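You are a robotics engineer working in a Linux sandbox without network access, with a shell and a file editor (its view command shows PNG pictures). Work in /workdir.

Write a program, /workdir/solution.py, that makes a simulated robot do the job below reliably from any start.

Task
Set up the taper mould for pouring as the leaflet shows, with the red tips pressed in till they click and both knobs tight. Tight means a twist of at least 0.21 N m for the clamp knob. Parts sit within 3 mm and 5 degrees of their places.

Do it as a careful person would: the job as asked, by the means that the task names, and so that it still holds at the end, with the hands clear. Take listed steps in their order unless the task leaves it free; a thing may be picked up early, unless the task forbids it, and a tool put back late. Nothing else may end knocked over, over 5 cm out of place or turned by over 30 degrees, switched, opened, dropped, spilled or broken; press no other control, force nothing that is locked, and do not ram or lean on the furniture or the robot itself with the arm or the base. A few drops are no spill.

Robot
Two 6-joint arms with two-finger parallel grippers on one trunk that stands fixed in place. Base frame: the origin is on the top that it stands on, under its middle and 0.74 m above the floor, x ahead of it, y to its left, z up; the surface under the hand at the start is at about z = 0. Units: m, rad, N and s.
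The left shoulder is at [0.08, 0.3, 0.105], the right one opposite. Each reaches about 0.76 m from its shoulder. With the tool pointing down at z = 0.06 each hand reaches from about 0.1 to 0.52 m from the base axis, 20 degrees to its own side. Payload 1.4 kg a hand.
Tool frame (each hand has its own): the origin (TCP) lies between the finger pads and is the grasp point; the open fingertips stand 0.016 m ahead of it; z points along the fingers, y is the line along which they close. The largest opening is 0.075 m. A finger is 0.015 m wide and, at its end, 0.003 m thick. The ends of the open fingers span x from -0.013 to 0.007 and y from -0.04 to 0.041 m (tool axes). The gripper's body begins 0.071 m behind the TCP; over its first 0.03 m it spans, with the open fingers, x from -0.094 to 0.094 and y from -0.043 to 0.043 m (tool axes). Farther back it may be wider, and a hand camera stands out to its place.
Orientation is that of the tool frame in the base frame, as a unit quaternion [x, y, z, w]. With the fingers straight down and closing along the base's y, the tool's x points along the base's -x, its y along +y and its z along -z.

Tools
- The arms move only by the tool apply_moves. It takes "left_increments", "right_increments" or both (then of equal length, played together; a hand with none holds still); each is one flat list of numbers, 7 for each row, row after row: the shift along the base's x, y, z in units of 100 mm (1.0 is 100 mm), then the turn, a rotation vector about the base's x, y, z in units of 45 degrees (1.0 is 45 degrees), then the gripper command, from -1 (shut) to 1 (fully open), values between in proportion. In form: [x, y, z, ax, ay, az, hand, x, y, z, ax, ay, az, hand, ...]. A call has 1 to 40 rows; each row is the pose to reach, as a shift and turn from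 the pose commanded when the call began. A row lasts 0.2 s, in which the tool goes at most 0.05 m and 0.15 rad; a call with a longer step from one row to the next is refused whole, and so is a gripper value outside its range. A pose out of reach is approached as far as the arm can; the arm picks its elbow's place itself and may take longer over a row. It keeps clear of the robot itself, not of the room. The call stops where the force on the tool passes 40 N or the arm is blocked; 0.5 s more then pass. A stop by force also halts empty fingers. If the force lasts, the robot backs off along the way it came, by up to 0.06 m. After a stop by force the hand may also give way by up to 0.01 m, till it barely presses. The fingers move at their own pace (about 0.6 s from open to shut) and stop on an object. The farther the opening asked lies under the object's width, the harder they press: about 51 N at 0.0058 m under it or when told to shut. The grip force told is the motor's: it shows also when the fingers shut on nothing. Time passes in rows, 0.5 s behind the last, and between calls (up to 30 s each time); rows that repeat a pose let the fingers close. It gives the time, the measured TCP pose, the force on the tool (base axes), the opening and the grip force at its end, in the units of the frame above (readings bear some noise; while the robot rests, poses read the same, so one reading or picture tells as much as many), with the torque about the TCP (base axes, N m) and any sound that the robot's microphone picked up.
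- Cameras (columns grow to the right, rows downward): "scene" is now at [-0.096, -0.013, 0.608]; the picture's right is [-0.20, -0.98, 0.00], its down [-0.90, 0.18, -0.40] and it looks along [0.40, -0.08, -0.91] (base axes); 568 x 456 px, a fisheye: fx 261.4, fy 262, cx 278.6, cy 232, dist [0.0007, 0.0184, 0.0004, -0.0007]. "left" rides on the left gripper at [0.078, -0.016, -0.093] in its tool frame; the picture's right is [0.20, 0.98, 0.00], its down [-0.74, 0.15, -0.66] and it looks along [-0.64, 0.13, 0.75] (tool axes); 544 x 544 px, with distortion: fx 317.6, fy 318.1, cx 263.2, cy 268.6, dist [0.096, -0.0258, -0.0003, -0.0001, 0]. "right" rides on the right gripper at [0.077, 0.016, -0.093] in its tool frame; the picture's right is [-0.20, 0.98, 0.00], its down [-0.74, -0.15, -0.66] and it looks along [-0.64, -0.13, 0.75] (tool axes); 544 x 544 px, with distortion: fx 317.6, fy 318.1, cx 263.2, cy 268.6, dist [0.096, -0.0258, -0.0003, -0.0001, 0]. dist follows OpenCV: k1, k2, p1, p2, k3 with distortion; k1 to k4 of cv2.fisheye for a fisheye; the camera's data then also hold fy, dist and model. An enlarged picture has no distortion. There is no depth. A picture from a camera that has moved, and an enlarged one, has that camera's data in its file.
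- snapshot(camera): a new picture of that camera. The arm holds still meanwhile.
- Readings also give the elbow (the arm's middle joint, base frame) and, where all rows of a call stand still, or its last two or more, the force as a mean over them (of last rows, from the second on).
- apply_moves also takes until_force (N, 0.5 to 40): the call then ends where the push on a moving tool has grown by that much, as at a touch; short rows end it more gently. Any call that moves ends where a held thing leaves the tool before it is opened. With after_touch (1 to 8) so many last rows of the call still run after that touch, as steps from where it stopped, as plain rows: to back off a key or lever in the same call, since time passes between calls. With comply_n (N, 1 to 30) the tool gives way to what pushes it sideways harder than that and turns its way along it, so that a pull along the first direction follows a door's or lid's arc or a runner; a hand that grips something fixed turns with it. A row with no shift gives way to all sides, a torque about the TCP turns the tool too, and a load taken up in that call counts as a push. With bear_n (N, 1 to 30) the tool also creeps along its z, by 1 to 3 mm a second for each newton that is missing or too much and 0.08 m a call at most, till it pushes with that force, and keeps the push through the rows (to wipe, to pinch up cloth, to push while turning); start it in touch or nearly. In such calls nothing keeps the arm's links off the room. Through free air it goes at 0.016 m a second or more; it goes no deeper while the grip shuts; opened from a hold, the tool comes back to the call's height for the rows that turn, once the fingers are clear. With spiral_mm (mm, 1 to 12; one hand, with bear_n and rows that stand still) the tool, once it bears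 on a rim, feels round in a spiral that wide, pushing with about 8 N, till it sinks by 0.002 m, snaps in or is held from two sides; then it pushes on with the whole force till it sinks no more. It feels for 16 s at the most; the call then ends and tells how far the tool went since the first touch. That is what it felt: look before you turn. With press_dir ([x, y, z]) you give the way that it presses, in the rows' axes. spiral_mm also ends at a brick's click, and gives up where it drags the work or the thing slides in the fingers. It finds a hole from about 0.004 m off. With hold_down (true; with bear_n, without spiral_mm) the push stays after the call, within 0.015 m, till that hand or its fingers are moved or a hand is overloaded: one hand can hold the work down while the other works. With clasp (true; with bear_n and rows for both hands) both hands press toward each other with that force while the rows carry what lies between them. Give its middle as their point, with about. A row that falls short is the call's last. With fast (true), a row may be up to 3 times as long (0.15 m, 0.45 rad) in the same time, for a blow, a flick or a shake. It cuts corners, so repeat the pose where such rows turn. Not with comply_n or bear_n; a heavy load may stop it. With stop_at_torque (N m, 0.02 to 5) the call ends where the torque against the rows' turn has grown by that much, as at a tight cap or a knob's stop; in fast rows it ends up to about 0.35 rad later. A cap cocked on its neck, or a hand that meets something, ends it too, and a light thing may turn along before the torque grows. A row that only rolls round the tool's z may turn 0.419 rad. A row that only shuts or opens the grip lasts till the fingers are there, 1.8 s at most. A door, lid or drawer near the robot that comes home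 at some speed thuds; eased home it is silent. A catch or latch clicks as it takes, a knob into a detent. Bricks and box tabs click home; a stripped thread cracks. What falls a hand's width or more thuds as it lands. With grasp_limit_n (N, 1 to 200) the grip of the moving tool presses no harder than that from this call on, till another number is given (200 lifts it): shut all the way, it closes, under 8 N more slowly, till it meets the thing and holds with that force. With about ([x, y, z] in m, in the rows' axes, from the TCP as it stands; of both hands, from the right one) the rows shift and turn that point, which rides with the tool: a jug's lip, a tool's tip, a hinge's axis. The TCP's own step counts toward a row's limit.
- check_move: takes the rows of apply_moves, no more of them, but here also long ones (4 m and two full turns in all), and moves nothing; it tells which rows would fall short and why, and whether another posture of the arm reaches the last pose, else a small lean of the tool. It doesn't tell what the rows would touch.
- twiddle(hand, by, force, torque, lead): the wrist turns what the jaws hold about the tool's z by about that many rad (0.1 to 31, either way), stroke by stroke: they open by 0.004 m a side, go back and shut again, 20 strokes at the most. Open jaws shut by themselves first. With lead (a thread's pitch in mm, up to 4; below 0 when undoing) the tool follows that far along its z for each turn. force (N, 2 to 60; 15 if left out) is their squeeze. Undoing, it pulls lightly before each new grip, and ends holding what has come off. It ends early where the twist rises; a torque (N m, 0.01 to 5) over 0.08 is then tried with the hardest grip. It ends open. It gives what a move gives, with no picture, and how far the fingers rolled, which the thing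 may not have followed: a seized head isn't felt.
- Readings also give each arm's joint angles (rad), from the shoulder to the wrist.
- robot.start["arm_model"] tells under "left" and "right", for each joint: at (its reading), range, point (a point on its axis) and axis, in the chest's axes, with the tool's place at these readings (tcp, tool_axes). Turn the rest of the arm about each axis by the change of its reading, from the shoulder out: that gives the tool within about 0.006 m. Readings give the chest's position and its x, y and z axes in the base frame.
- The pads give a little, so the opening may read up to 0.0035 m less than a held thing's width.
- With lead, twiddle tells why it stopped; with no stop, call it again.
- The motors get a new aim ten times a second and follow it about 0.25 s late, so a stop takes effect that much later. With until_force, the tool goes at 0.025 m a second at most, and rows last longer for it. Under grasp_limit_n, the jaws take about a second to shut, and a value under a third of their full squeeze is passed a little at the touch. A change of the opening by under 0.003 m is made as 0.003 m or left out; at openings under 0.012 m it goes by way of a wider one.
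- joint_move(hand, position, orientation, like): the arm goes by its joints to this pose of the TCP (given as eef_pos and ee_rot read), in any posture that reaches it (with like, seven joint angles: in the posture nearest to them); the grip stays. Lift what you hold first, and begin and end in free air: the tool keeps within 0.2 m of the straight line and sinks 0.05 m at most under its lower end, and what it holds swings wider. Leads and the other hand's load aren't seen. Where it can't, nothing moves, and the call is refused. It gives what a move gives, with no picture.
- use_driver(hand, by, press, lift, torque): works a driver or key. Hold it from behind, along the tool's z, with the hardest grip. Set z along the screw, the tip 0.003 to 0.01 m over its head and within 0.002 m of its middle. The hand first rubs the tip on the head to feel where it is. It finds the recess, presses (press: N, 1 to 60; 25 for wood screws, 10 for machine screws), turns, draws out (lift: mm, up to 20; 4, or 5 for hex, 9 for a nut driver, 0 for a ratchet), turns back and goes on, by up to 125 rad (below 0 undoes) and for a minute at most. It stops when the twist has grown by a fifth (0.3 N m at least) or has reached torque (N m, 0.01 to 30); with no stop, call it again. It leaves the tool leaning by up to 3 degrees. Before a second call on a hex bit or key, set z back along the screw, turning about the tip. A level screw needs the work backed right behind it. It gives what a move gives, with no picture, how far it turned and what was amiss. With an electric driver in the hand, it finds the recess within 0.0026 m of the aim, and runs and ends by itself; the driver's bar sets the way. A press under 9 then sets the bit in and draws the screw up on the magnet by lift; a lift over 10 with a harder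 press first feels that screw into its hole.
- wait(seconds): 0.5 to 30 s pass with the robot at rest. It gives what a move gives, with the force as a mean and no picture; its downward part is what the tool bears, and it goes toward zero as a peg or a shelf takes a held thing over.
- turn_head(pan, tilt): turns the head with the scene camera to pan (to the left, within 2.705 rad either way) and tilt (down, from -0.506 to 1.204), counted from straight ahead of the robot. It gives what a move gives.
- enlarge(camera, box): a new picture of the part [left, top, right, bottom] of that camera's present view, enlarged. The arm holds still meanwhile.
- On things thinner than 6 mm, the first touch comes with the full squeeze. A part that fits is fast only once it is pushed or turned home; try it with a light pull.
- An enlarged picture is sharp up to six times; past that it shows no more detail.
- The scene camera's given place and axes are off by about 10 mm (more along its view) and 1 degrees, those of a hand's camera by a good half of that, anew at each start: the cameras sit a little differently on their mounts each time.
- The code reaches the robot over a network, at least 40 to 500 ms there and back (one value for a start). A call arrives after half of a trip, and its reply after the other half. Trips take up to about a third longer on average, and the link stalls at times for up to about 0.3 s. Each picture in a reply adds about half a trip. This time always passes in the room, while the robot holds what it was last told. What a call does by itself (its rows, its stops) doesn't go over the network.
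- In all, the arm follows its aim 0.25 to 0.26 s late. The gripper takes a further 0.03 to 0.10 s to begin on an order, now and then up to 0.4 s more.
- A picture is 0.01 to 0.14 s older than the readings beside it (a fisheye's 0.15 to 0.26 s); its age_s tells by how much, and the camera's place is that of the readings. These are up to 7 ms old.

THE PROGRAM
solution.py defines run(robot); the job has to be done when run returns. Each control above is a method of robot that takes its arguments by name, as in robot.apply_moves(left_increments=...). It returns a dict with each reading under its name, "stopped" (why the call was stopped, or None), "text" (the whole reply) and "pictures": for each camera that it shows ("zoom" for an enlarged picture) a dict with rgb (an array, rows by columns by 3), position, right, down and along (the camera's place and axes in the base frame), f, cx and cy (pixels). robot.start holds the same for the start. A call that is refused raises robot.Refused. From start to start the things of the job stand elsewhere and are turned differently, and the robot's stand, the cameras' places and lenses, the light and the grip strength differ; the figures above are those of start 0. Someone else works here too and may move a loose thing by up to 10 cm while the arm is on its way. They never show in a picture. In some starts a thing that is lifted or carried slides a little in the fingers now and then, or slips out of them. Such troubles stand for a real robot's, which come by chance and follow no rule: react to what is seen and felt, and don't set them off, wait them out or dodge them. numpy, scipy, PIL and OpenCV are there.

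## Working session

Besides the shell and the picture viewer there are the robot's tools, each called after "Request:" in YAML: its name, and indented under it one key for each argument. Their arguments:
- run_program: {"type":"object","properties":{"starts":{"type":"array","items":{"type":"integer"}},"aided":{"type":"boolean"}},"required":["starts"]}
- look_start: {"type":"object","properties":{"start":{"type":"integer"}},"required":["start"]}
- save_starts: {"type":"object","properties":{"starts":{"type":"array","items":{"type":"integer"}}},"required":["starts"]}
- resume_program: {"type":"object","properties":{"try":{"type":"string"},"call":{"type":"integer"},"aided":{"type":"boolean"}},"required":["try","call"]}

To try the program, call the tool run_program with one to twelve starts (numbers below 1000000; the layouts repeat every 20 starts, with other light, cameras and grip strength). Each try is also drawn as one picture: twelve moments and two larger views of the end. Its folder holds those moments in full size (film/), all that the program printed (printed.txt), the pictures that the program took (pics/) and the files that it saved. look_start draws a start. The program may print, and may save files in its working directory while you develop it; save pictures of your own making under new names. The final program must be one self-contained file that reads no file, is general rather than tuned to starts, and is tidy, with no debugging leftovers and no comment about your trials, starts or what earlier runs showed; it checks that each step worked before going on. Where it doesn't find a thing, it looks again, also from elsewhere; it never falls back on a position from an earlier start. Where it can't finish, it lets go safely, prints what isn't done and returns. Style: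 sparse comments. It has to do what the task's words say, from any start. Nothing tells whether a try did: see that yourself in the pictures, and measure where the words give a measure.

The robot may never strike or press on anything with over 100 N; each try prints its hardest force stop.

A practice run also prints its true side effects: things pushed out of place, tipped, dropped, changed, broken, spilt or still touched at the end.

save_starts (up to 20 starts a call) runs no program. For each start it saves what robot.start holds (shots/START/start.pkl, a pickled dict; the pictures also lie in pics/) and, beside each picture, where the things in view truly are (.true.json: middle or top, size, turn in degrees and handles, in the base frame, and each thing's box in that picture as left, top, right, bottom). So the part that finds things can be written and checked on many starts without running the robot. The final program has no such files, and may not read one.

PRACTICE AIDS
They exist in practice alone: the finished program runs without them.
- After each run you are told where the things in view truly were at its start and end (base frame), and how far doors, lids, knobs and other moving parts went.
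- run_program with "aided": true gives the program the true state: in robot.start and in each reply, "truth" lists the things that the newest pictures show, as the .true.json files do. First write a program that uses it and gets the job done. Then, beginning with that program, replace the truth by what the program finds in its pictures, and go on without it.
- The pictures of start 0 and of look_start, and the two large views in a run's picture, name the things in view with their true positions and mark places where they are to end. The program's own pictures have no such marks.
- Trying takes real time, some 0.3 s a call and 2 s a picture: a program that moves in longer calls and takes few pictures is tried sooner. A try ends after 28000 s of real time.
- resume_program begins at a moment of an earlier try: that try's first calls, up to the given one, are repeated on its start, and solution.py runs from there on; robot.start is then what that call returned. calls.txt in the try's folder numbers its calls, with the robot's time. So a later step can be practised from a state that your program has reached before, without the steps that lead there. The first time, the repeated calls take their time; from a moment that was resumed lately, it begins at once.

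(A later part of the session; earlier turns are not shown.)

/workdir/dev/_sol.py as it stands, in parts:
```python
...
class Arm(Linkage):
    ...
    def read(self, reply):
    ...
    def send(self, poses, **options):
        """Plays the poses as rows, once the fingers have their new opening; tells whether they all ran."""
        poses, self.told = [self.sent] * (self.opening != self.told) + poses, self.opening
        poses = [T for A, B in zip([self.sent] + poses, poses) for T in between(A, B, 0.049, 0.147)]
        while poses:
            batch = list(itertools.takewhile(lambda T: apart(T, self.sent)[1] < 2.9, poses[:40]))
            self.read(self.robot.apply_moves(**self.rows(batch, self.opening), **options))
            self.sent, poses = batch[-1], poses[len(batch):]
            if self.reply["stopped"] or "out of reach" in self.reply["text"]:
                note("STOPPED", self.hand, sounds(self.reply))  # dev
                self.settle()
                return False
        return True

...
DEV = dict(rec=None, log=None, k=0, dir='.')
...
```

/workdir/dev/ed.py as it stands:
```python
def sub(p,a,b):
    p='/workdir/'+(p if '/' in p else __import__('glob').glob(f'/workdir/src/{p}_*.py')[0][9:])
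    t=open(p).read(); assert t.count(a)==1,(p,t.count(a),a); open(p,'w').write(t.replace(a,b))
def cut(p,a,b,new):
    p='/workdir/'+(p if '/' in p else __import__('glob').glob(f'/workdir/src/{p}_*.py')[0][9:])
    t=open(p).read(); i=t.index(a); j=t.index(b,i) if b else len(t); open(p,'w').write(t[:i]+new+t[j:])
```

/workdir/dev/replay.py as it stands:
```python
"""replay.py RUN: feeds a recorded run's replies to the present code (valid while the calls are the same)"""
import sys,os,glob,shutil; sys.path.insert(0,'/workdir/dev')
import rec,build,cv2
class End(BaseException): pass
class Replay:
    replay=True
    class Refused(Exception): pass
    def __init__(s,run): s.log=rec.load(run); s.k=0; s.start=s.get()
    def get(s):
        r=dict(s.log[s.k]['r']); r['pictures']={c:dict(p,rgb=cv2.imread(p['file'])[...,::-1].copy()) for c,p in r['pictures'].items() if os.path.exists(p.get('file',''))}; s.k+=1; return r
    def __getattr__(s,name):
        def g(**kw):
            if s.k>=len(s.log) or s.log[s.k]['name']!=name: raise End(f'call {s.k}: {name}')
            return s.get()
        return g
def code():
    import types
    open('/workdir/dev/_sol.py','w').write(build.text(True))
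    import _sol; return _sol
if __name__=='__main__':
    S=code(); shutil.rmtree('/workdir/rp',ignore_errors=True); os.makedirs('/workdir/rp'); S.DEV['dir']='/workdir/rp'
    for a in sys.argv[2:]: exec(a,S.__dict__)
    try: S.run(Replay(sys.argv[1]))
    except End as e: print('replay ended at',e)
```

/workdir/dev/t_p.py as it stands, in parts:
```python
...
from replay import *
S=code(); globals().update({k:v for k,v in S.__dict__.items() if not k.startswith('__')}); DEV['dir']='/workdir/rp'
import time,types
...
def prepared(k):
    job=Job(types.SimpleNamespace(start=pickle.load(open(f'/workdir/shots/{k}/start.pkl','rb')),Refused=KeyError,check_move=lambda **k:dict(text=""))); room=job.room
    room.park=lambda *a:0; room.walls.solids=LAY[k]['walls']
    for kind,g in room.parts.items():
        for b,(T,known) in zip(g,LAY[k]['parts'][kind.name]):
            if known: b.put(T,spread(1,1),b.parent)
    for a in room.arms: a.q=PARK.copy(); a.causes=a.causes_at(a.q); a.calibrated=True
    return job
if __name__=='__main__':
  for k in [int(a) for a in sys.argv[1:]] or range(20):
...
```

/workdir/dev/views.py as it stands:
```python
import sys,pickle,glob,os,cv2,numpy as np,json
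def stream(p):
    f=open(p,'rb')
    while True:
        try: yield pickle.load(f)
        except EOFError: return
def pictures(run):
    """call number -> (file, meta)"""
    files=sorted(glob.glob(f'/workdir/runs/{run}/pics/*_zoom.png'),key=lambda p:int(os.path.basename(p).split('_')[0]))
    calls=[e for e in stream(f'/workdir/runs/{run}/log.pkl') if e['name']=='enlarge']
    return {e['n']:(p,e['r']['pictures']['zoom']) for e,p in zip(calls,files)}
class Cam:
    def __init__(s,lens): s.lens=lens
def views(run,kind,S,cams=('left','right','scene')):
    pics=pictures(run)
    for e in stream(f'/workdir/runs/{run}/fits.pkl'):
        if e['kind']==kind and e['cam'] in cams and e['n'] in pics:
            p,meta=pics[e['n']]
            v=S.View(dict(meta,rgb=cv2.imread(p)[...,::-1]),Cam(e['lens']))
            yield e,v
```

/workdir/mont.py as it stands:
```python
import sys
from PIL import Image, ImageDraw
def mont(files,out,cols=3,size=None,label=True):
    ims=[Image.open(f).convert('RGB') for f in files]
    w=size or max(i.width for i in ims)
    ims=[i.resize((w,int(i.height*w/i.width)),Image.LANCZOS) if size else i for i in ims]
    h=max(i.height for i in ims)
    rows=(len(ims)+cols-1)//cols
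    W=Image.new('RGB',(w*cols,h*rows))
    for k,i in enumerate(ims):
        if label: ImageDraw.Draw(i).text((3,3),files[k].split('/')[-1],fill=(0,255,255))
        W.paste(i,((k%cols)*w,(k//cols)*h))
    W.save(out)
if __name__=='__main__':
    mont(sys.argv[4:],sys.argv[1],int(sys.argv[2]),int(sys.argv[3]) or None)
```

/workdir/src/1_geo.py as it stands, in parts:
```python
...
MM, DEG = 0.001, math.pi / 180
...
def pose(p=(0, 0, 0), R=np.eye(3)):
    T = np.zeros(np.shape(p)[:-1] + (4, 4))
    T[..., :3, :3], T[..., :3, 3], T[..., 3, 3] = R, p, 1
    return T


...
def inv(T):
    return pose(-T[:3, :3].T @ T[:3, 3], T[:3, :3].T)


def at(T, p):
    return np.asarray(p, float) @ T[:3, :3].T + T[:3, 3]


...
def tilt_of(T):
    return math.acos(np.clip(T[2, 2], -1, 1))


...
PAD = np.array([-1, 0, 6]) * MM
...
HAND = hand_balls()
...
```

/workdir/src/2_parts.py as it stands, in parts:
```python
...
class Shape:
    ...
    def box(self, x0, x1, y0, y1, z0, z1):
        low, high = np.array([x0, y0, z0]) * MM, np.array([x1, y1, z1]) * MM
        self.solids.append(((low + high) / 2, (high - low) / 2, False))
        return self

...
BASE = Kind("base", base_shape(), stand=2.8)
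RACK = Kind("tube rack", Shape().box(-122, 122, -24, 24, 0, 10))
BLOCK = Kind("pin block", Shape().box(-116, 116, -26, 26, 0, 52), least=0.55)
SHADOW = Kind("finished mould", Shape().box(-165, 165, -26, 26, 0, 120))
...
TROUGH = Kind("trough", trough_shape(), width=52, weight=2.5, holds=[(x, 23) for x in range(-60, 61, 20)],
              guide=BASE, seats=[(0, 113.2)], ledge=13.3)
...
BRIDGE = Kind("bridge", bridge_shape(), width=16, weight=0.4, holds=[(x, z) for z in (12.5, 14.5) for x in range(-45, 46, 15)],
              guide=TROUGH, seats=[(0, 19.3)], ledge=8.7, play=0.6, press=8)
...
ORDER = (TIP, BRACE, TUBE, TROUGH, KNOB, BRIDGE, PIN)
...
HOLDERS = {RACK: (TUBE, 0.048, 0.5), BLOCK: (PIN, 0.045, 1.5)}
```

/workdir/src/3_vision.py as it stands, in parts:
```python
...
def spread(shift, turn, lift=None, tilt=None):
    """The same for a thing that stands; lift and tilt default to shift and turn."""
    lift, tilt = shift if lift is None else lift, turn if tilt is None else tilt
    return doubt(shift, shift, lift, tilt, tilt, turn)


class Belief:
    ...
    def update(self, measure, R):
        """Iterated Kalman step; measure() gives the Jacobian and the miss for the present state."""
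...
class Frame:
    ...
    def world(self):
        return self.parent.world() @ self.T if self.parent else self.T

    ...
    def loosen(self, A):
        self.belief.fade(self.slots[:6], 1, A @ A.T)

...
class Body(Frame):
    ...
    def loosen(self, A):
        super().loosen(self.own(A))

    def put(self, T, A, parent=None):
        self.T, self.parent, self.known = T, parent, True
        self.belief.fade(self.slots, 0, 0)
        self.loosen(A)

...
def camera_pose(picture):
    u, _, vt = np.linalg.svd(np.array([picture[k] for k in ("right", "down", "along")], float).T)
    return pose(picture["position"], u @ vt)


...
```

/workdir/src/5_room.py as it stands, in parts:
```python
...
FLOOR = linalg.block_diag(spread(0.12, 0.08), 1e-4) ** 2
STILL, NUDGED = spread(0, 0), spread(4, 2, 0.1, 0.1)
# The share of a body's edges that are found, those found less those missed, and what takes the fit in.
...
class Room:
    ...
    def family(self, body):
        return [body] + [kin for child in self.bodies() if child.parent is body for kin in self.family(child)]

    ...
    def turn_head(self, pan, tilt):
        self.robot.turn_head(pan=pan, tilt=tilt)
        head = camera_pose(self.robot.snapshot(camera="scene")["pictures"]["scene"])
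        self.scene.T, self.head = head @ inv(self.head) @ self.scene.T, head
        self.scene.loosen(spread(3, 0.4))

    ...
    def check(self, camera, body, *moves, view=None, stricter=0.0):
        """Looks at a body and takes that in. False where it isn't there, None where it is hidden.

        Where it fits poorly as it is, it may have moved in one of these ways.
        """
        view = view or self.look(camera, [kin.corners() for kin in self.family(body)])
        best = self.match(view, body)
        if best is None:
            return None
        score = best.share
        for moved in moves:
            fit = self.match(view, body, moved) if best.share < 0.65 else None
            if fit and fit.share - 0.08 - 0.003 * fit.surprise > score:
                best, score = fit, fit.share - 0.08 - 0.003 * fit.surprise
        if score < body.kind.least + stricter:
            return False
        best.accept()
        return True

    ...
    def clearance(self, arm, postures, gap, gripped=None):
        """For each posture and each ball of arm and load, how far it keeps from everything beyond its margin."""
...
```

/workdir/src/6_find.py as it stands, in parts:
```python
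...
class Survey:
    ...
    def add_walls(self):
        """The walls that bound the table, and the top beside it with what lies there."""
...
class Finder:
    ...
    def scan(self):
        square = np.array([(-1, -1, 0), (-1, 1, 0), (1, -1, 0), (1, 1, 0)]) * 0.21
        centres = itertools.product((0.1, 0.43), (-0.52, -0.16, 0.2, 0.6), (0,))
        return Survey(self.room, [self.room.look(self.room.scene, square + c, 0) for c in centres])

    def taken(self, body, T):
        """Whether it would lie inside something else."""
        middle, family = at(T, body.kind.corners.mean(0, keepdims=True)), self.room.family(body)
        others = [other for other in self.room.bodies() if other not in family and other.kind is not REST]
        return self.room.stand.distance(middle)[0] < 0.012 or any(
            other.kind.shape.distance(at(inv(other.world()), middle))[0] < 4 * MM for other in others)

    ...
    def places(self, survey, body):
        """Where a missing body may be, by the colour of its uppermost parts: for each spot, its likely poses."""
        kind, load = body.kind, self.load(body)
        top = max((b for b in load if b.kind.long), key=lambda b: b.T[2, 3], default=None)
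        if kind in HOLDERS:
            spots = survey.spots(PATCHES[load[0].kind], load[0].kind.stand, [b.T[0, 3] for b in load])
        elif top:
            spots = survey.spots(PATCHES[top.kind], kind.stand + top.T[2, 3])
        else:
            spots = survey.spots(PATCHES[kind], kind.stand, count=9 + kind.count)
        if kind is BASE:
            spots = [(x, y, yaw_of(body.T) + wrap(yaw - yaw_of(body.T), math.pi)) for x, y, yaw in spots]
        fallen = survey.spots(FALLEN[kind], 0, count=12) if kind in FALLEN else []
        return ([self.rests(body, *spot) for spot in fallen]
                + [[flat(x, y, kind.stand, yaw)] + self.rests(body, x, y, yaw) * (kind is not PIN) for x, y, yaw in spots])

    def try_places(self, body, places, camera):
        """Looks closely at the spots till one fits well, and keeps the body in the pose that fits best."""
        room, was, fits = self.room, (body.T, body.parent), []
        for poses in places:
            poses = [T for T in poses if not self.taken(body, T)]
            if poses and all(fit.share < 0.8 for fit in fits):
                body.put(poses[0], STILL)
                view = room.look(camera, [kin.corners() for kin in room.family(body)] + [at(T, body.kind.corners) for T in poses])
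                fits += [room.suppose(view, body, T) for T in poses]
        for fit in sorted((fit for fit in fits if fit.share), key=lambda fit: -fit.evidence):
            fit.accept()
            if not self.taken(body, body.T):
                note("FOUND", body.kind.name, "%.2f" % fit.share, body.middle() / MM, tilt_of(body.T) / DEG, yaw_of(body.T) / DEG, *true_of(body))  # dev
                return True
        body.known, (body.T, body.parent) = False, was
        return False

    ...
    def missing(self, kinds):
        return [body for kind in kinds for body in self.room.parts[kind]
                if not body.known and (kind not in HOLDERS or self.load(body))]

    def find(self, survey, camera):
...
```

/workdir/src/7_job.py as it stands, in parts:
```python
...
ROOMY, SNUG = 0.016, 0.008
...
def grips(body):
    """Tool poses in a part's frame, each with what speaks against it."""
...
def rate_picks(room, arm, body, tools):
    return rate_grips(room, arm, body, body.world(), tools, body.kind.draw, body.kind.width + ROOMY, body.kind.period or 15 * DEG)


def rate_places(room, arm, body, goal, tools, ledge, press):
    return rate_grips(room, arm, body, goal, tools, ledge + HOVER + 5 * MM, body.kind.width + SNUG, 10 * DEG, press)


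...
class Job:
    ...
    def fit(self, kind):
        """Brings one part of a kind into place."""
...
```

```bash
cd /workdir/dev; cat > t_s.py <<'E'
"""t_s.py RUN...: the finder on recorded scene pictures (the recorded box nearest to the one asked for)"""
from replay import *
from views import *
import types,time
S=code(); globals().update({k:v for k,v in S.__dict__.items() if not k.startswith('__')}); DEV['dir']='/workdir/rp'
class Emu:
    class Refused(Exception): pass
    def __init__(s,run,a,b):
        s.log=list(stream(f'/workdir/runs/{run}/log.pkl')); s.pics=pictures(run); s.n=0; s.t=0; s.truth=[]
        s.looks=[e for e in s.log if e['name']=='enlarge' and e['kw']['camera']=='scene' and a<=e['n']<=b]
        for e in s.log:
            if e['n']<=b and e['r'].get('truth'):
                t=e['r']['truth']; s.truth=t['things'] if isinstance(t,dict) else t
        s.calls=0
    def enlarge(s,camera,box):
        s.calls+=1; box=np.array(box)
        def cost(e):
            b=np.array(e['kw']['box']); return 5*(np.maximum(b[:2]-box[:2]-8,0).sum()+np.maximum(box[2:]-b[2:]-8,0).sum())+np.abs(b-box).sum()*.3
        e=min(s.looks,key=cost); p,meta=s.pics[e['n']]
        return dict(pictures=dict(zoom=dict(meta,rgb=cv2.imread(p)[...,::-1].copy())))
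def fresh(run):
    log=list(stream(f'/workdir/runs/{run}/log.pkl'))
    k=next(e['n'] for e in log if e['name']=='snapshot'); end=next(e['n'] for e in log if e['n']>k and e['name']=='apply_moves')
    emu=Emu(run,k,end); DEV['rec']=emu
    emu.start=dict(log[0]['r'],pictures={c:dict(p,rgb=np.zeros((456,568,3) if c=='scene' else (544,544,3),'u1')) for c,p in log[0]['r']['pictures'].items()})
    job=Job(emu); room=job.room
    last=[e for e in log if e['n']<k and e['name']=='apply_moves'][-1]['r']
    for a in room.arms: a.read(last)
    head=camera_pose(log[k]['r']['pictures']['scene']); room.scene.T,room.head=head@inv(room.head)@room.scene.T,head; room.scene.loosen(spread(3,.4))
    return job,emu
if __name__=='__main__':
  for run in sys.argv[1:]:
    job,emu=fresh(run); room=job.room; t=time.time(); out=[]
    S.note=lambda *a: out.append(f'{a[1][:3]} {a[2]}') if a[0]=='FOUND' else 0; S.trace=lambda *a:0
    sv=job.finder.scan(); sv.add_walls(); job.finder.find(sv,room.scene)
    print(run,emu.calls,len(emu.looks),'%.0fs'%(time.time()-t),*out,'MISSING',[b.kind.name for b in job.finder.missing((BASE,BLOCK,RACK)+ORDER)],flush=True)
E
cd /workdir/dev; (python3 t_s.py $(cd ../runs; ls -d 033_*) > s1.txt 2>&1 & python3 t_p.py > p1.txt 2>&1; wait); cat s1.txt; cat p1.txt
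```

```text
033_start40 27 21 12s bas 0.97 pin 0.97 tub 0.97 tro 0.99 bra 0.85 bri 0.96 tip 0.94 tip 0.99 tip 0.94 tip 1.00 tip 0.98 kno 0.84 kno 0.78 MISSING []
033_start41 33 21 7s bas 0.99 pin 0.69 tub 0.96 tro 0.94 bra 0.86 bri 0.95 tip 1.00 tip 1.00 tip 0.92 tip 1.00 tip 0.94 kno 0.78 kno 0.74 MISSING []
033_start42 25 22 6s bas 0.95 pin 0.98 tub 0.90 tro 0.91 bra 0.83 bri 0.96 tip 0.90 tip 0.95 tip 0.96 tip 0.94 tip 1.00 kno 0.81 kno 0.78 MISSING []
033_start43 21 21 7s bas 0.97 pin 0.98 tub 0.95 tro 0.98 bra 0.84 bri 0.95 tip 0.94 tip 1.00 tip 1.00 tip 0.96 tip 1.00 kno 0.81 kno 0.82 MISSING []
033_start45 21 21 8s bas 0.97 pin 0.98 tub 0.98 tro 0.95 bra 0.86 bri 0.92 tip 0.96 tip 0.93 tip 0.99 tip 1.00 tip 1.00 kno 0.83 kno 0.80 MISSING []
033_start46 32 23 9s pin 1.00 tub 0.97 tro 0.93 bra 0.87 bri 0.90 tip 0.90 tip 1.00 tip 1.00 tip 1.00 tip 0.63 kno 0.83 kno 0.78 MISSING ['base']
033_start47 25 21 8s bas 0.94 pin 0.98 tub 0.98 tro 0.98 bra 0.82 bri 0.93 tip 1.00 tip 0.97 tip 0.98 tip 1.00 tip 1.00 kno 0.86 kno 0.76 MISSING []
033_start49 21 21 7s bas 0.96 pin 1.00 tub 0.94 tro 0.94 bra 0.84 bri 0.90 tip 0.92 tip 1.00 tip 1.00 tip 0.99 tip 1.00 kno 0.82 kno 0.82 MISSING []
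033_start50 24 21 7s bas 0.98 pin 0.95 tub 0.86 tro 0.94 bra 0.87 bri 0.95 tip 0.95 tip 0.94 tip 1.00 tip 1.00 tip 1.00 kno 0.78 kno 0.79 MISSING []
033_start51 25 21 7s bas 0.98 pin 0.97 tub 0.96 tro 0.97 bra 0.81 bri 0.93 tip 1.00 tip 0.97 tip 0.82 tip 1.00 tip 0.89 kno 0.84 kno 0.76 MISSING []
033_start52 23 22 8s bas 0.96 pin 0.86 tub 0.96 tro 0.93 bra 0.84 bri 0.88 tip 1.00 tip 1.00 tip 0.98 tip 1.00 kno 0.77 kno 0.81 MISSING ['tip']
033_start58 29 22 8s bas 0.94 tub 0.93 tro 0.94 bra 0.75 bri 0.96 tip 0.82 tip 0.96 tip 1.00 tip 1.00 kno 0.80 kno 0.75 MISSING ['pin block', 'tip']
Traceback (most recent call last):
  File "/workdir/dev/t_p.py", line 30, in <module>
    try: job.fit(kind)
         ~~~~~~~^^^^^^
  File "/workdir/dev/_sol.py", line 2055, in fit
    if cost > (2 * DEAR if body.lies() else limit) and waiting and self.relay(body, [guide.world() @ seat], cost - 3):
                                                                   ~~~~~~~~~~^^^^^^^^^^^^^^^^^^^^^^^^^^^^^^^^^^^^^^^^
  File "/workdir/dev/_sol.py", line 2013, in relay
    self.put_down(arm, spot)
    ~~~~~~~~~~~~~^^^^^^^^^^^
  File "/workdir/dev/t_p.py", line 17, in put_down
    def put_down(arm,spots): job.b.put(spots[0],spread(1,1)); out.append(f'RELAY[{job.b.kind.name} {arm.hand[0]} {spots[0][:2,3]}]')
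                             ~~~~~~~~~^^^^^^^^^^^^^^^^^^^^^^
  File "/workdir/dev/_sol.py", line 686, in put
    self.loosen(A)
    ~~~~~~~~~~~^^^
  File "/workdir/dev/_sol.py", line 681, in loosen
    super().loosen(self.own(A))
                   ~~~~~~~~^^^
  File "/workdir/dev/_sol.py", line 678, in own
    return adjoint(pose(self.kind.core, self.T[:3, :3].T)) @ A if self.lies() else A
                                                                  ~~~~~~~~~^^
  File "/workdir/dev/_sol.py", line 674, in lies
    return self.parent is None and toppled(self.T)
                                   ~~~~~~~^^^^^^^^
  File "/workdir/dev/_sol.py", line 664, in toppled
    return tilt_of(T) > 15 * DEG
           ~~~~~~~^^^
  File "/workdir/dev/_sol.py", line 109, in tilt_of
    return math.acos(np.clip(T[2, 2], -1, 1))
                             ~^^^^^^
IndexError: too many indices for array: array is 1-dimensional, but 2 were indexed
```

```bash
cd /workdir/dev; sed -i 's/def put_down(arm,spots): job.b.put(spots\[0\],spread(1,1)); out.append(f.RELAY\[{job.b.kind.name} {arm.hand\[0\]} {spots\[0\]\[:2,3\]}\].)/def put_down(arm,spot): job.b.put(spot,spread(1,1)); out.append(f"RELAY[{job.b.kind.name} {arm.hand[0]} {spot[:2,3]}]")/' t_p.py; (python3 t_p.py > p1.txt 2>&1 &) ; for s in 46 52 58 41; do echo == $s; awk '/calibrated|travel/{n++} n<3' ../runs/033_start$s/notes.txt | cut -c1-130 | grep -v "tip\|knob\|trough\|brace\|bridge" | head -12; done
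```

```text
== 46
[12 10s] walls 750.0000000000008 558.0000000000013 -683.9999999999998
[13 10s]   see#1 scene pin block n=305 shown=1.00 share=1.00 chi=3 [ 9.5 11.3 10.2] [1.  0.5 1.9]
[14 10s]   see#2 scene tube rack n=364 shown=1.00 share=0.97 chi=5 [-3.7  3.2  3.2] [-0.1 -0.2  0. ]
[27 10s] walls 750.0000000000008 555.0000000000014 -668.9999999999998
[27 10s] leaflet 561.0000000000006 -299.9999999999995 129.00000000000077
[27 10s] travel left tries 0 cost 6 rows 6 hit 0.0
[28 22s] travel right tries 0 cost 5 rows 5 hit 0.0
== 52
[12 10s] walls 759.0000000000008 585.0000000000011 -620.9999999999998
[13 10s]   see#1 scene base n=413 shown=1.00 share=0.96 chi=3 [  3.  -10.9 -11.3] [-0.9 -0.8  0.5]
[14 10s]   see#2 scene pin block n=305 shown=1.00 share=0.85 chi=5 [ 0.5  0.3 -1.8] [ 0.2  0.1 -0.2]
[15 10s]   see#3 scene tube rack n=364 shown=1.00 share=0.96 chi=1 [-0.2 -0.2  0.2] [-0.1  0.  -0.3]
[26 10s] walls 753.0000000000008 576.0000000000013 -647.9999999999998
[26 10s] leaflet 567.0000000000006 -257.99999999999943 168.0000000000009
[26 10s] travel left tries 0 cost 6 rows 6 hit 0.0
[27 27s] travel right tries 0 cost 6 rows 6 hit 0.0
== 58
[12 10s] walls 639.0000000000007 744.0000000000015 -452.9999999999996
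[13 10s]   see#1 scene base n=412 shown=1.00 share=0.94 chi=3 [  0.4   8.4 -14.6] [ 0.8 -0.  -0.4]
[14 10s]   see#2 scene pin block n=305 shown=1.00 share=0.32 chi=1 [ 0.8 -1.3  0.4] [0.1 0.1 0.5]
[15 10s]   see#3 scene pin block n=305 shown=1.00 share=0.41 chi=1 [-0.6 -2.2  0.1] [0.1 0.1 0.5]
[16 10s]   see#4 scene tube rack n=362 shown=1.00 share=0.93 chi=1 [-0.5  0.1  0. ] [-0.1 -0.  -0.2]
[26 10s] walls 636.0000000000007 759.0000000000016 -461.9999999999996
[26 10s] leaflet 447.0000000000005 -47.99999999999926 378.0000000000011
[26 10s] travel left tries 0 cost 6 rows 6 hit 0.0
[27 26s] travel right tries 0 cost 6 rows 6 hit 0.0
[37 29s]     base [188.2 134.9  69. ] yaw -90.6 tilt 0.0 sd [3.6 3.7 0.1] true [197. 136.  68.] 90.0 0
[37 29s]     tube rack [276.3 439.6   5. ] yaw 86.7 tilt 0.0 sd [3.7 4.1 0.1]
[37 29s]     pin block [ 283.6 -102.9   26. ] yaw 93.3 tilt 0.0 sd [3.7 4.7 0.1]
== 41
[12 10s] walls 759.0000000000008 579.0000000000014 -629.9999999999998
[13 10s]   see#1 scene base n=414 shown=1.00 share=0.99 chi=2 [ 1.5  5.1 -5.1] [ 0.2  1.  -0.4]
[14 10s]   see#2 scene pin block n=305 shown=1.00 share=0.65 chi=1 [ 1.1  2.  -0.7] [ 0.2 -0.  -0.8]
[15 10s]   see#3 scene tube rack n=364 shown=1.00 share=0.97 chi=1 [ 0.4  0.6 -0. ] [-0.  -0.   0.6]
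[25 10s] walls 756.0000000000008 567.0000000000014 -653.9999999999998
[25 10s] leaflet 564.0000000000006 -206.9999999999994 219.00000000000108
[25 10s]     base [345.7 -42.9  69.1] yaw -87.2 tilt 0.0 sd [3.7 3.7 0.1] true [336. -47.  68.] -88.0 0
[25 10s]     tube rack [339.9 327.    5. ] yaw 93.5 tilt 0.0 sd [3.8 4.7 0.1]
[25 10s]     pin block [ 392.9 -353.7   26. ] yaw 89.2 tilt 0.1 sd [3.9 4.9 0.1]
[25 10s]     tube [345.8 231.1  59.6] yaw 93.5 tilt 0.0 sd [3.8 4.2 0.2] true [338. 226.  60.] -87.0 0
[25 10s]     tube [342.9 279.   59.6] yaw 93.5 tilt 0.0 sd [3.8 4.5 0.2] true [335. 274.  60.] -87.0 0
[25 10s]     tube [339.9 327.   59.6] yaw 93.5 tilt 0.0 sd [3.8 4.7 0.1] true [332. 322.  60.] -87.0 0
```

```bash
cd /workdir; python3 mont.py rp/m.png 3 480 runs/033_start58/see0002.jpg runs/033_start58/see0003.jpg runs/033_start41/see0002.jpg runs/033_start52/see0002.jpg runs/033_start58/pics/001_scene.png runs/033_start58/pics/000_scene.png 2>&1 | tail -1; ls runs/033_start58/pics | head -5; grep -n "pin" runs/033_start58/notes.txt | head -20 | cut -c1-150
```

```text
FileNotFoundError: [Errno 2] No such file or directory: 'runs/033_start58/pics/001_scene.png'
000_left.json
000_left.png
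000_right.json
000_right.png
000_scene.json
3:[14 10s]   see#2 scene pin block n=305 shown=1.00 share=0.32 chi=1 [ 0.8 -1.3  0.4] [0.1 0.1 0.5]
4:[15 10s]   see#3 scene pin block n=305 shown=1.00 share=0.41 chi=1 [-0.6 -2.2  0.1] [0.1 0.1 0.5]
22:[37 29s]     pin block [ 283.6 -102.9   26. ] yaw 93.3 tilt 0.0 sd [3.7 4.7 0.1]
39:[37 29s]     pin [ 288.8 -192.8   85. ] yaw 93.3 tilt 0.0 sd [3.7 5.2 0.2] true [ 301. -193.   85.] -63.0 2
40:[37 29s]     pin [ 286.2 -147.8   85. ] yaw 93.3 tilt 0.0 sd [3.7 4.9 0.2] true [ 295. -151.   85.] -73.0 2
41:[37 29s]     pin [ 283.6 -102.9   85. ] yaw 93.3 tilt 0.0 sd [3.7 4.7 0.1] true [ 294. -103.   85.] -81.0 2
42:[37 29s]     pin [281. -58.  85.] yaw 93.3 tilt 0.0 sd [3.7 4.5 0.2] true [290. -59.  85.] -83.0 2
43:[37 29s]     pin [278.4 -13.1  85. ] yaw 93.3 tilt 0.0 sd [3.7 4.3 0.2] true [290. -59.  85.] -83.0 2
256:[294 360s]   see#117 scene pin block n=305 shown=1.00 share=0.41 chi=1 [ 0.1 -0.  -0.1] [0. 0. 0.]
257:[294 360s]   see#118 scene pin block n=305 shown=1.00 share=0.42 chi=1 [ 0.2 -0.  -0.1] [0.  0.  0.1]
263:[309 360s]   see#124 scene pin block n=305 shown=1.00 share=0.41 chi=1 [ 0.1 -0.1 -0.1] [ 0.  0. -0.]
264:[309 360s]   see#125 scene pin block n=305 shown=1.00 share=0.42 chi=0 [ 0.2 -0.2 -0. ] [ 0.  -0.  -0.1]
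265:[310 360s]   see#126 scene pin block n=305 shown=1.00 share=0.32 chi=1 [ 0.8 -2.4 -0.1] [ 0.  -0.   2.2]
266:[311 360s]   see#127 scene pin block n=305 shown=1.00 share=0.35 chi=1 [ 0.9 -0.9 -0. ] [ 0.  -0.1 -0.7]
267:[312 360s]   see#128 scene pin block n=305 shown=1.00 share=0.31 chi=11 [45.5  2.2  0. ] [ 0.   0.  -0.7]
268:[313 360s]   see#129 scene pin block n=305 shown=1.00 share=0.23 chi=11 [ 23.9 -38.7  -0. ] [ 0.   0.  -0.2]
274:[326 374s]   see#133 scene pin block n=305 shown=1.00 share=0.42 chi=0 [ 0.2 -0.2 -0.1] [ 0.  0. -0.]
275:[326 374s]   see#134 scene pin block n=305 shown=1.00 share=0.42 chi=0 [ 0.2 -0.2 -0.1] [ 0.  0. -0.]
276:[327 374s]   see#135 scene pin block n=305 shown=1.00 share=0.32 chi=1 [ 0.7 -1.6 -0. ] [0.  0.  1.7]
277:[328 374s]   see#136 scene pin block n=305 shown=1.00 share=0.42 chi=1 [ 2.4 -1.2 -0.1] [ 0.  -0.  -1.3]
```

```bash
cd /workdir; python3 mont.py rp/m.png 3 560 runs/033_start58/see0002.jpg runs/033_start58/see0003.jpg runs/033_start41/see0002.jpg
```

```text
(no output)
```

View /workdir/rp/m.png

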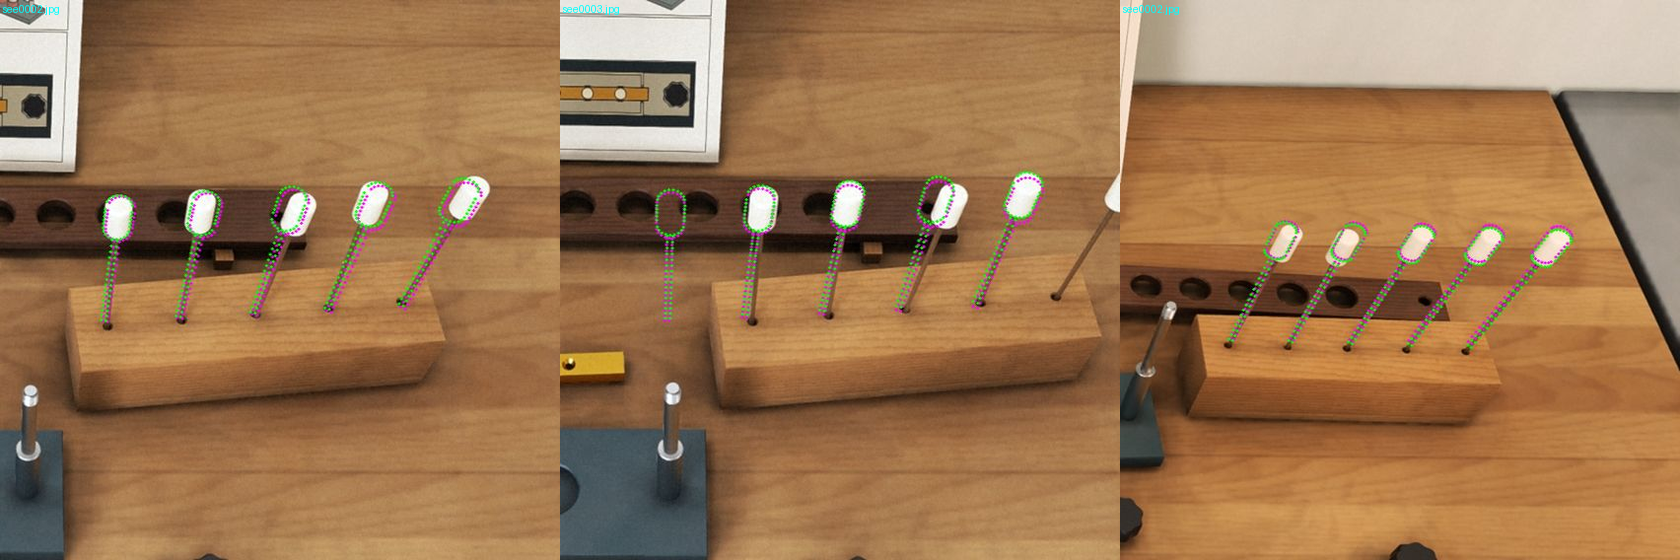

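```bash
cd /workdir/dev; cat p1.txt; cat > e3.py <<'E'
from ed import *
sub('2','0, 52), least=0.55)','0, 52), least=0.1)')
sub('5','STILL, NUDGED = spread(0, 0), spread(4, 2, 0.1, 0.1)','STILL, NUDGED, LEANING = spread(0, 0), spread(4, 2, 0.1, 0.1), spread(3, 0.1, 0.1, 2)')
sub('5','''        if score < body.kind.least + stricter:
            return False
''','''        if body.kind is BLOCK and score < 0.85:  # its pins may lean, each in its own way
            return all(self.check(camera, pin, LEANING, view=view) is not False for pin in self.family(body)[1:])
        if score < body.kind.least + stricter:
            return False
''')
sub('6','''        """Looks closely at the spots till one fits well, and keeps the body in the pose that fits best."""''','''        """Looks closely at the spots, and keeps the body in the pose that fits best."""''')
sub('6','''            if poses and all(fit.share < 0.8 for fit in fits):''','''            if poses and (body.kind.count == 1 or all(fit.share < 0.72 for fit in fits)):''')
sub('6','''            if not self.taken(body, body.T):
                note''','''            if not self.taken(body, body.T) and (body.kind is not BLOCK or room.check(camera, body)):
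                note''')
E
python3 e3.py; python3 t_s.py 033_start58 033_start41 033_start52 $(cd ../runs; ls -d 032_*)
```

```text
0 TIP l20 <9> RELAY[tip r [ 0.16 -0.04]] r20 r10 r10 r10 BRA r10@-90 TUB l30 r30 r30 r30 r20(6) TRO l38@40 KNO r30 r30 BRI l38@45(10) PIN r46(10) r38(10) r63(12) r46(13) r46(14) 19s
1 TIP l10 l10 r10 r10 r10 RELAY[bridge r [0.16 0.04]] BRA r30@90 TUB l20 l20 l30 l30 r46 TRO l30@0 KNO l30 r30 BRI l38@-30(9) PIN r54(7) r54(7) r54(6) r54(7) r54(7) 19s
2 TIP l10 l20 l10 l10 <10> RELAY[tip l [ 0.16 -0.  ]] r10 BRA r30@-60 TUB l20 l20 l30 l30 l30 TRO l30@0 KNO l38 r30 BRI l38@-45(10) PIN l54(8) r63(7) r54(7) r54(6) r54(6) 18s
3 TIP l20 l10 l10 l10 r10 BRA l20@60(10) TUB l20 l20 l20 l20 l30 TRO l30@0 KNO l46 l38 BRI r38@-45(10) PIN l54(7) l54(8) r63(7) r63(7) r63(6) 10s
033_start58 47 22 14s bas 0.94 pin 0.36 tub 0.95 tro 0.93 bra 0.88 bri 0.94 tip 0.81 tip 0.98 tip 1.00 tip 1.00 kno 0.72 kno 0.80 MISSING ['tip']
033_start41 51 21 20s bas 0.99 pin 0.68 tub 0.96 tro 0.93 bra 0.87 bri 0.95 tip 0.92 tip 1.00 tip 1.00 tip 1.00 tip 0.94 kno 0.76 kno 0.78 MISSING []
033_start52 46 22 15s bas 0.96 pin 0.86 tub 0.96 tro 0.93 bra 0.83 bri 0.87 tip 1.00 tip 1.00 tip 0.98 tip 1.00 kno 0.77 kno 0.81 MISSING ['tip']
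032_start20 49 21 16s bas 0.98 pin 0.99 tub 0.98 tro 0.98 bra 0.86 bri 0.94 tip 0.83 tip 0.96 tip 1.00 tip 0.99 tip 0.96 kno 0.79 kno 0.87 MISSING []
032_start28 44 22 13s bas 0.97 pin 0.97 tub 0.89 tro 0.94 bra 0.79 bri 0.69 tip 0.98 tip 1.00 tip 0.96 tip 0.98 tip 1.00 kno 0.79 kno 0.78 MISSING []
032_start30 49 21 14s bas 0.98 pin 0.95 tub 0.88 tro 0.94 bra 0.92 bri 0.96 tip 0.96 tip 0.99 tip 1.00 tip 1.00 tip 1.00 kno 0.82 kno 0.74 MISSING []
032_start31 50 21 16s bas 0.97 pin 0.97 tub 0.92 tro 0.93 bra 0.83 bri 0.89 tip 1.00 tip 0.98 tip 0.81 tip 1.00 tip 0.90 kno 0.73 kno 0.84 MISSING []
032_start32 47 21 14s bas 0.97 pin 0.87 tub 0.95 tro 0.97 bra 0.84 bri 0.95 tip 1.00 tip 0.99 tip 0.90 tip 1.00 kno 0.77 kno 0.79 MISSING ['tip']
032_start34 58 25 16s bas 0.95 pin 0.96 tub 0.94 tro 0.98 bra 0.85 bri 0.88 tip 1.00 tip 0.98 tip 1.00 tip 1.00 tip 0.97 kno 0.78 MISSING ['knob']
032_start38 48 21 15s bas 0.95 pin 0.39 tub 0.95 tro 0.89 bra 0.76 bri 0.91 tip 0.86 tip 1.00 tip 1.00 tip 1.00 kno 0.76 kno 0.77 MISSING ['tip']
032_start39 50 24 15s bas 0.99 pin 0.94 tub 0.84 tro 0.95 bra 0.81 bri 0.93 tip 0.99 tip 0.96 tip 1.00 tip 1.00 kno 0.73 kno 0.70 MISSING ['tip']
```

```bash
cd /workdir/dev; python3 - <<'E'
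from ed import *
sub('6','if poses and (body.kind.count == 1 or all(fit.share < 0.72 for fit in fits)):','if poses and (body.kind in HOLDERS or all(fit.share < 0.72 for fit in fits)):')
sub('6','[b.T[0, 3] for b in load])','[b.T[0, 3] for b in load], 3)')
E
sleep 100; cat p1.txt
```

```text
0 TIP l20 <9> RELAY[tip r [ 0.16 -0.04]] r20 r10 r10 r10 BRA r10@-90 TUB l30 r30 r30 r30 r20(6) TRO l38@40 KNO r30 r30 BRI l38@45(10) PIN r46(10) r38(10) r63(12) r46(13) r46(14) 19s
1 TIP l10 l10 r10 r10 r10 RELAY[bridge r [0.16 0.04]] BRA r30@90 TUB l20 l20 l30 l30 r46 TRO l30@0 KNO l30 r30 BRI l38@-30(9) PIN r54(7) r54(7) r54(6) r54(7) r54(7) 19s
2 TIP l10 l20 l10 l10 <10> RELAY[tip l [ 0.16 -0.  ]] r10 BRA r30@-60 TUB l20 l20 l30 l30 l30 TRO l30@0 KNO l38 r30 BRI l38@-45(10) PIN l54(8) r63(7) r54(7) r54(6) r54(6) 18s
3 TIP l20 l10 l10 l10 r10 BRA l20@60(10) TUB l20 l20 l20 l20 l30 TRO l30@0 KNO l46 l38 BRI r38@-45(10) PIN l54(7) l54(8) r63(7) r63(7) r63(6) 10s
4 TIP l0 l10 l10 l10 <13> RELAY[tip l [0.12 0.08]] r10 BRA l30@60 TUB l20 l20 l20 l30 l30 TRO l30@0 KNO l30 l38 BRI l30@-15(9) PIN r54(7) r54(6) r54(6) r54(6) r54(6) 25s
5 TIP r10 <12> RELAY[tip l [ 0.2  -0.12]] r10 r10 r10 r10(6) BRA r20@-90 TUB l30 r38 r30 r30 r30 TRO l38@60 KNO r20 r30 BRI l38@45(11) PIN r46(8) r63(8) r63(8) r63(9) r63(10) 21s
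6 TIP l10 l10 l10 l20 r10 BRA r20@-60 TUB l20 l20 l30 l30 l30 TRO l30@0 KNO l30 r30 BRI r30@30(9) PIN r54(6) r54(6) r54(6) r54(6) r54(7) 13s
7 TIP l20 l10 l10 l10 r10 BRA r30@30 TUB l20 l20 l20 l30 l30 TRO l30@0 KNO l30 r30 BRI r30@0(9) PIN r54(7) r54(7) r54(6) r54 r54 13s
8 TIP l20 l10 l10 l20 <9> RELAY[tip l [0.24 0.08]] r10 BRA r38@60 TUB l20 l20 l20 l30 l30 TRO l30@0 KNO l30 r30 BRI l38@30(9) PIN l54(7) r63(7) r54(7) r54(7) r54(6) 24s
9 TIP l10 l10 l10 l10 r20(6) BRA r30@90 TUB l20 l20 l30 l30 l30 TRO l30@0 KNO r30 r20 BRI l30@15(9) PIN r54(7) r54(6) r54(6) r54(6) r54(7) 12s
10 TIP l10 l20 l10 l10 l10 BRA l30@-90 TUB l30 l20 l20 l20 l20 TRO l10@60 KNO l20(7) l30 BRI RELAY[bridge l [0.16 0.32]] r46@-45(17) PIN l63(12) l63(12) l63(11) l63(10) r63(8) 44s
11 TIP l10 l10 l10 l20 r10 RELAY[bridge r [ 0.2 -0.2]] BRA r30@30 TUB l20 l20 l20 l30 l30 TRO l30@0 KNO l30 r30 BRI l30@0(9) PIN l63(8) l75(9) r46(8) r54(7) r54(7) 22s
12 TIP l0 l10 l10 l10 r10 BRA r20@-60 TUB l20 l20 l20 l30 l30 TRO l38@60 KNO l30 r20 BRI r30@0(9) PIN l54(7) r54(7) r46(8) r46(8) r46(8) 11s
13 TIP l20 l10 l10 l10 l30(6) BRA r30@30 TUB l20 l20 l20 l20 l30 TRO l30@0 KNO l30 RELAY[knob r [ 0.24 -0.2 ]] r30 BRI r30@-30(9) PIN r54(7) r54(7) r54(6) r54(6) r54 19s
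14 TIP l10 l0 l10 l10 r10 BRA r30@-60 TUB l20 l20 l20 l30 l30 TRO l30@20 KNO l30 r30 BRI l30@0(9) PIN l63(7) r54(7) r54(7) r54(6) r54(6) 10s
15 TIP l20 l10 l0 l10 r10 BRA r30@-60 TUB l20 l20 l20 l20 l20 TRO l30@60(8) KNO l30 l46 BRI l30@-30(9) PIN r63(7) r54(7) r54(7) r54(6) r54(6) 11s
16 TIP l10 l10 l10 l10 r10 BRA r30@30 TUB l20 l20 l20 l30 l30 TRO l38@0(8) KNO l30 r30 BRI l46@45(13) PIN l63(7) r54(7) r54(7) r54(6) r54(6) 11s
17 TIP l0 l0 l10 l10 <13> RELAY[tip l [ 0.16 -0.12]] r10 BRA r10@-60(9) TUB l20 l10 l20 l20 l20 TRO l20@40 KNO r46 r20 BRI r30@0(9) PIN r54(7) r54(7) r54(6) r54(6) r54(6) 21s
18 TIP l0 l20 l10 l10 <12> RELAY[tip l [ 0.2  -0.12]] r10 BRA r20@-90 TUB l10 l20 l20 l20 l20 TRO l10@60 KNO l20 l30 BRI r30@0(9) PIN r63(9) r63(8) r54(7) r54(6) r54 24s
```

```bash
cd /workdir/dev; grep -h "PLAN bridge" ../runs/033_*/notes.txt | cut -c1-80; cat > y.py <<'E'
from t_p import *
job=prepared(7); room=job.room
for kind in ORDER[:5]:
    g=room.parts[kind.guide][0]
    for b,s in zip(room.parts[kind],kind.seats): b.put(pose(s),spread(1,1),g); b.seated=True
b=room.parts[BRIDGE][0]; goal=room.parts[TROUGH][0].world()@pose(BRIDGE.seats[0]); arm=room.arms[1]
tools,costs=zip(*grips(b)); pk=rate_picks(room,arm,b,tools); pl=rate_places(room,arm,b,goal,tools,BRIDGE.ledge,8)
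for G,c,p,q in zip(tools,costs,pk,pl):
    if abs(at(G,PAD)[0])<.001 and p[0]+q[0]<1e3:
        d=[room.clearance(arm,x[2][:3],BRIDGE.width+o,b) for x,o in((p,ROOMY),(q,SNUG))]
        print(at(G,PAD)/MM,round(180-tilt_of(G)/DEG),'%.1f %.1f %.1f'%(c,p[0],q[0]),[(round(x.min()/MM,1),(HAND[x.min(0).argmin()]/MM).round() if x.min(0).argmin()<len(HAND) else x.min(0).argmin()) for x in d])
E
python3 y.py; grep -h -A14 "PLAN bridge" ../runs/033_start41/notes.txt | cut -c1-170 | grep -v see#;  grep -h "lower\|released\| down" ../runs/033_start4[137]/notes.txt | grep "0.14\]\|0.141\]\|0.139\]" | cut -c1-200 | head -20
```

```text
[817 1639s] ==== PLAN bridge left cost 8.1 lean 38 0.0
[718 1365s] ==== PLAN bridge left cost 11.9 lean 46 0.0
[833 1642s] ==== PLAN bridge left cost 8.2 lean 38 0.0
[727 1243s] ==== PLAN bridge right cost 8.2 lean 38 0.0
[885 1504s] ==== PLAN bridge left cost 8.2 lean 38 0.0
[1129 1438s] ==== PLAN bridge right cost 7.7 lean 30 0.0
[701 1237s] ==== PLAN bridge left cost 7.6 lean 30 0.0
[757 1387s] ==== PLAN bridge left cost 8.0 lean 38 0.0
[859 1516s] ==== PLAN bridge left cost 8.1 lean 30 0.0
[823 1433s] ==== PLAN bridge right cost 7.7 lean 30 0.0
[779 1348s] ==== PLAN bridge left cost 7.7 lean 30 0.0
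[ 0.   0.  12.5] 20 0.1 4.5 5.0 [(np.float64(0.1), array([    5.,    -2.,    14.,     2.,     1., -1000.])), (np.float64(4.0), array([   4.,    3.,    4.,    3.,    1., 1000.]))]
[ 0.   0.  12.5] 30 0.3 5.2 4.0 [(np.float64(-0.2), array([    5.,    -2.,    14.,     2.,     1., -1000.])), (np.float64(3.6), array([    4.,    -3.,     4.,     3.,     1., -1000.]))]
[ 0.   0.  12.5] 38 0.4 5.4 5.4 [(np.float64(-0.3), array([    5.,    -2.,    14.,     2.,     1., -1000.])), (np.float64(-0.0), np.int64(72))]
[ 0.   0.  14.5] 20 0.2 3.3 4.4 [(np.float64(2.1), array([    5.,    -2.,    14.,     2.,     1., -1000.])), (np.float64(5.0), array([   4.,    3.,    4.,    3.,    1., 1000.]))]
[ 0.   0.  14.5] 30 0.4 3.4 3.4 [(np.float64(1.8), array([    5.,    -2.,    14.,     2.,     1., -1000.])), (np.float64(4.5), array([    4.,    -3.,     4.,     3.,     1., -1000.]))]
[ 0.   0.  14.5] 38 0.6 3.5 4.2 [(np.float64(1.7), array([    5.,    -2.,    14.,     2.,     1., -1000.])), (np.float64(1.9), np.int64(72))]
[718 1365s] ==== PLAN bridge left cost 11.9 lean 46 0.0
[718 1365s] travel left tries 0 cost 21 rows 9 hit 0.0
[720 1369s]     bridge [404.5 -45.8   6. ] yaw 90.7 tilt 0.0 sd [0.4 0.4 0.1] true [408. -48.   6.] -90.0 0
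[722 1372s] at grip [ 1.6  -0.98 -2.02]
[724 1374s] at grip [ 2.29 -0.83  0.61]
[725 1376s] shut 15.4 41.9
[727 1378s] in hand [ 1.86 -0.17  1.08] [0.21 0.13 0.15] gap 15.4 true [0.406, -0.046, 0.011] [0.003, 0.019] 1
[727 1378s] travel left tries 1 cost 23 rows 12 hit 0.0
[391 598s]   lower 12 [-1.8  1.  16.4] [0.2 0.4 0.1] F [0.4, -0.2, 11.0] Mz -0.02 gap 23.0  true [0.339, -0.127, 0.09] [0.04, 0.14] 0
[734 1389s]   lower 0 [-0.9 -0.7 -2.4] [ 0.1  0.2 -0.1] F [2.6, -0.4, 1.4] Mz -0.01 gap 15.4  true [0.337, -0.048, 0.141] [0.135, 0.147] 0
[741 1396s] released [-1.  -1.2 -3.2] [-0.3 -0.2  0.1] F [-0.3, -1.5, -1.7] Mz 0.01 gap 24.4  true [0.337, -0.048, 0.14] [0.134, 0.147] 0
[288 379s]   lower 14 [-1.3 -0.9 16.2] [ 0.2 -0.1 -0.1] F [0.0, -0.9, 15.5] Mz 0.0 gap 22.3  true [0.348, 0.186, 0.09] [0.04, 0.141] 1
[351 474s]   lower 15 [-1.3 -1.9 16.8] [-0.3  0.4 -0.1] F [0.3, -1.3, 12.9] Mz -0.01 gap 22.5  true [0.349, 0.106, 0.091] [0.04, 0.141] 1
[752 1275s] released [-0.8 -0.1 -2.8] [-0.1 -0.1 -0. ] F [0.7, 1.1, -0.5] Mz -0.08 gap 24.1  true [0.348, 0.146, 0.14] [0.134, 0.147] 0
[940 1519s]   lower 0 [-2.5 -1.  44.6] [-0.2  0.8  0. ] F [1.8, 0.7, 0.6] Mz -0.02 gap 12.7  true [0.348, 0.066, 0.139] [0.062, 0.216] 1
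[228 295s]   lower 0 [ 0.2 -0.5 53.3] [-0.2  0.2 -0.2] F [1.4, 1.8, 0.3] Mz -0.02 gap 42.9  true [0.262, 0.041, 0.13] [0.119, 0.141] 2
[393 521s]   lower 15 [-2.   1.6 14.2] [ 0.2  0.2 -0.1] F [0.1, 0.2, 14.4] Mz -0.01 gap 22.4  true [0.259, -0.038, 0.089] [0.039, 0.139] 1
[718 1259s]   lower 1 [-0.  -0.1 -3.3] [-0.2  0.4  0. ] F [1.3, 0.1, 2.7] Mz -0.01 gap 15.4  true [0.264, 0.041, 0.141] [0.134, 0.147] 0
[719 1260s]   lower 2 [-0.1  0.2 -3.4] [-0.1  0.4  0. ] F [0.6, 0.0, 3.9] Mz -0.01 gap 15.4  true [0.264, 0.041, 0.141] [0.134, 0.147] 0
[723 1261s] down [ 0.6 -0.4 -3. ] [-0.3  0.1  0.4] F [1.8, -2.4, 1.3] Mz -0.07 gap 15.4  true [0.264, 0.041, 0.141] [0.134, 0.147] 0
[725 1265s] released [ 1.  -0.4 -2.8] [-0.5  0.1 -0.1] F [-0.4, -1.6, -0.3] Mz 0.02 gap 24.3  true [0.264, 0.041, 0.141] [0.134, 0.147] 0
[830 1405s]   lower 0 [-1.4 -0.3 48.1] [ 0.6 -0.1 -0. ] F [1.0, 0.1, 0.5] Mz 0.01 gap 12.7  true [0.263, 0.041, 0.141] [0.064, 0.218] 1
```

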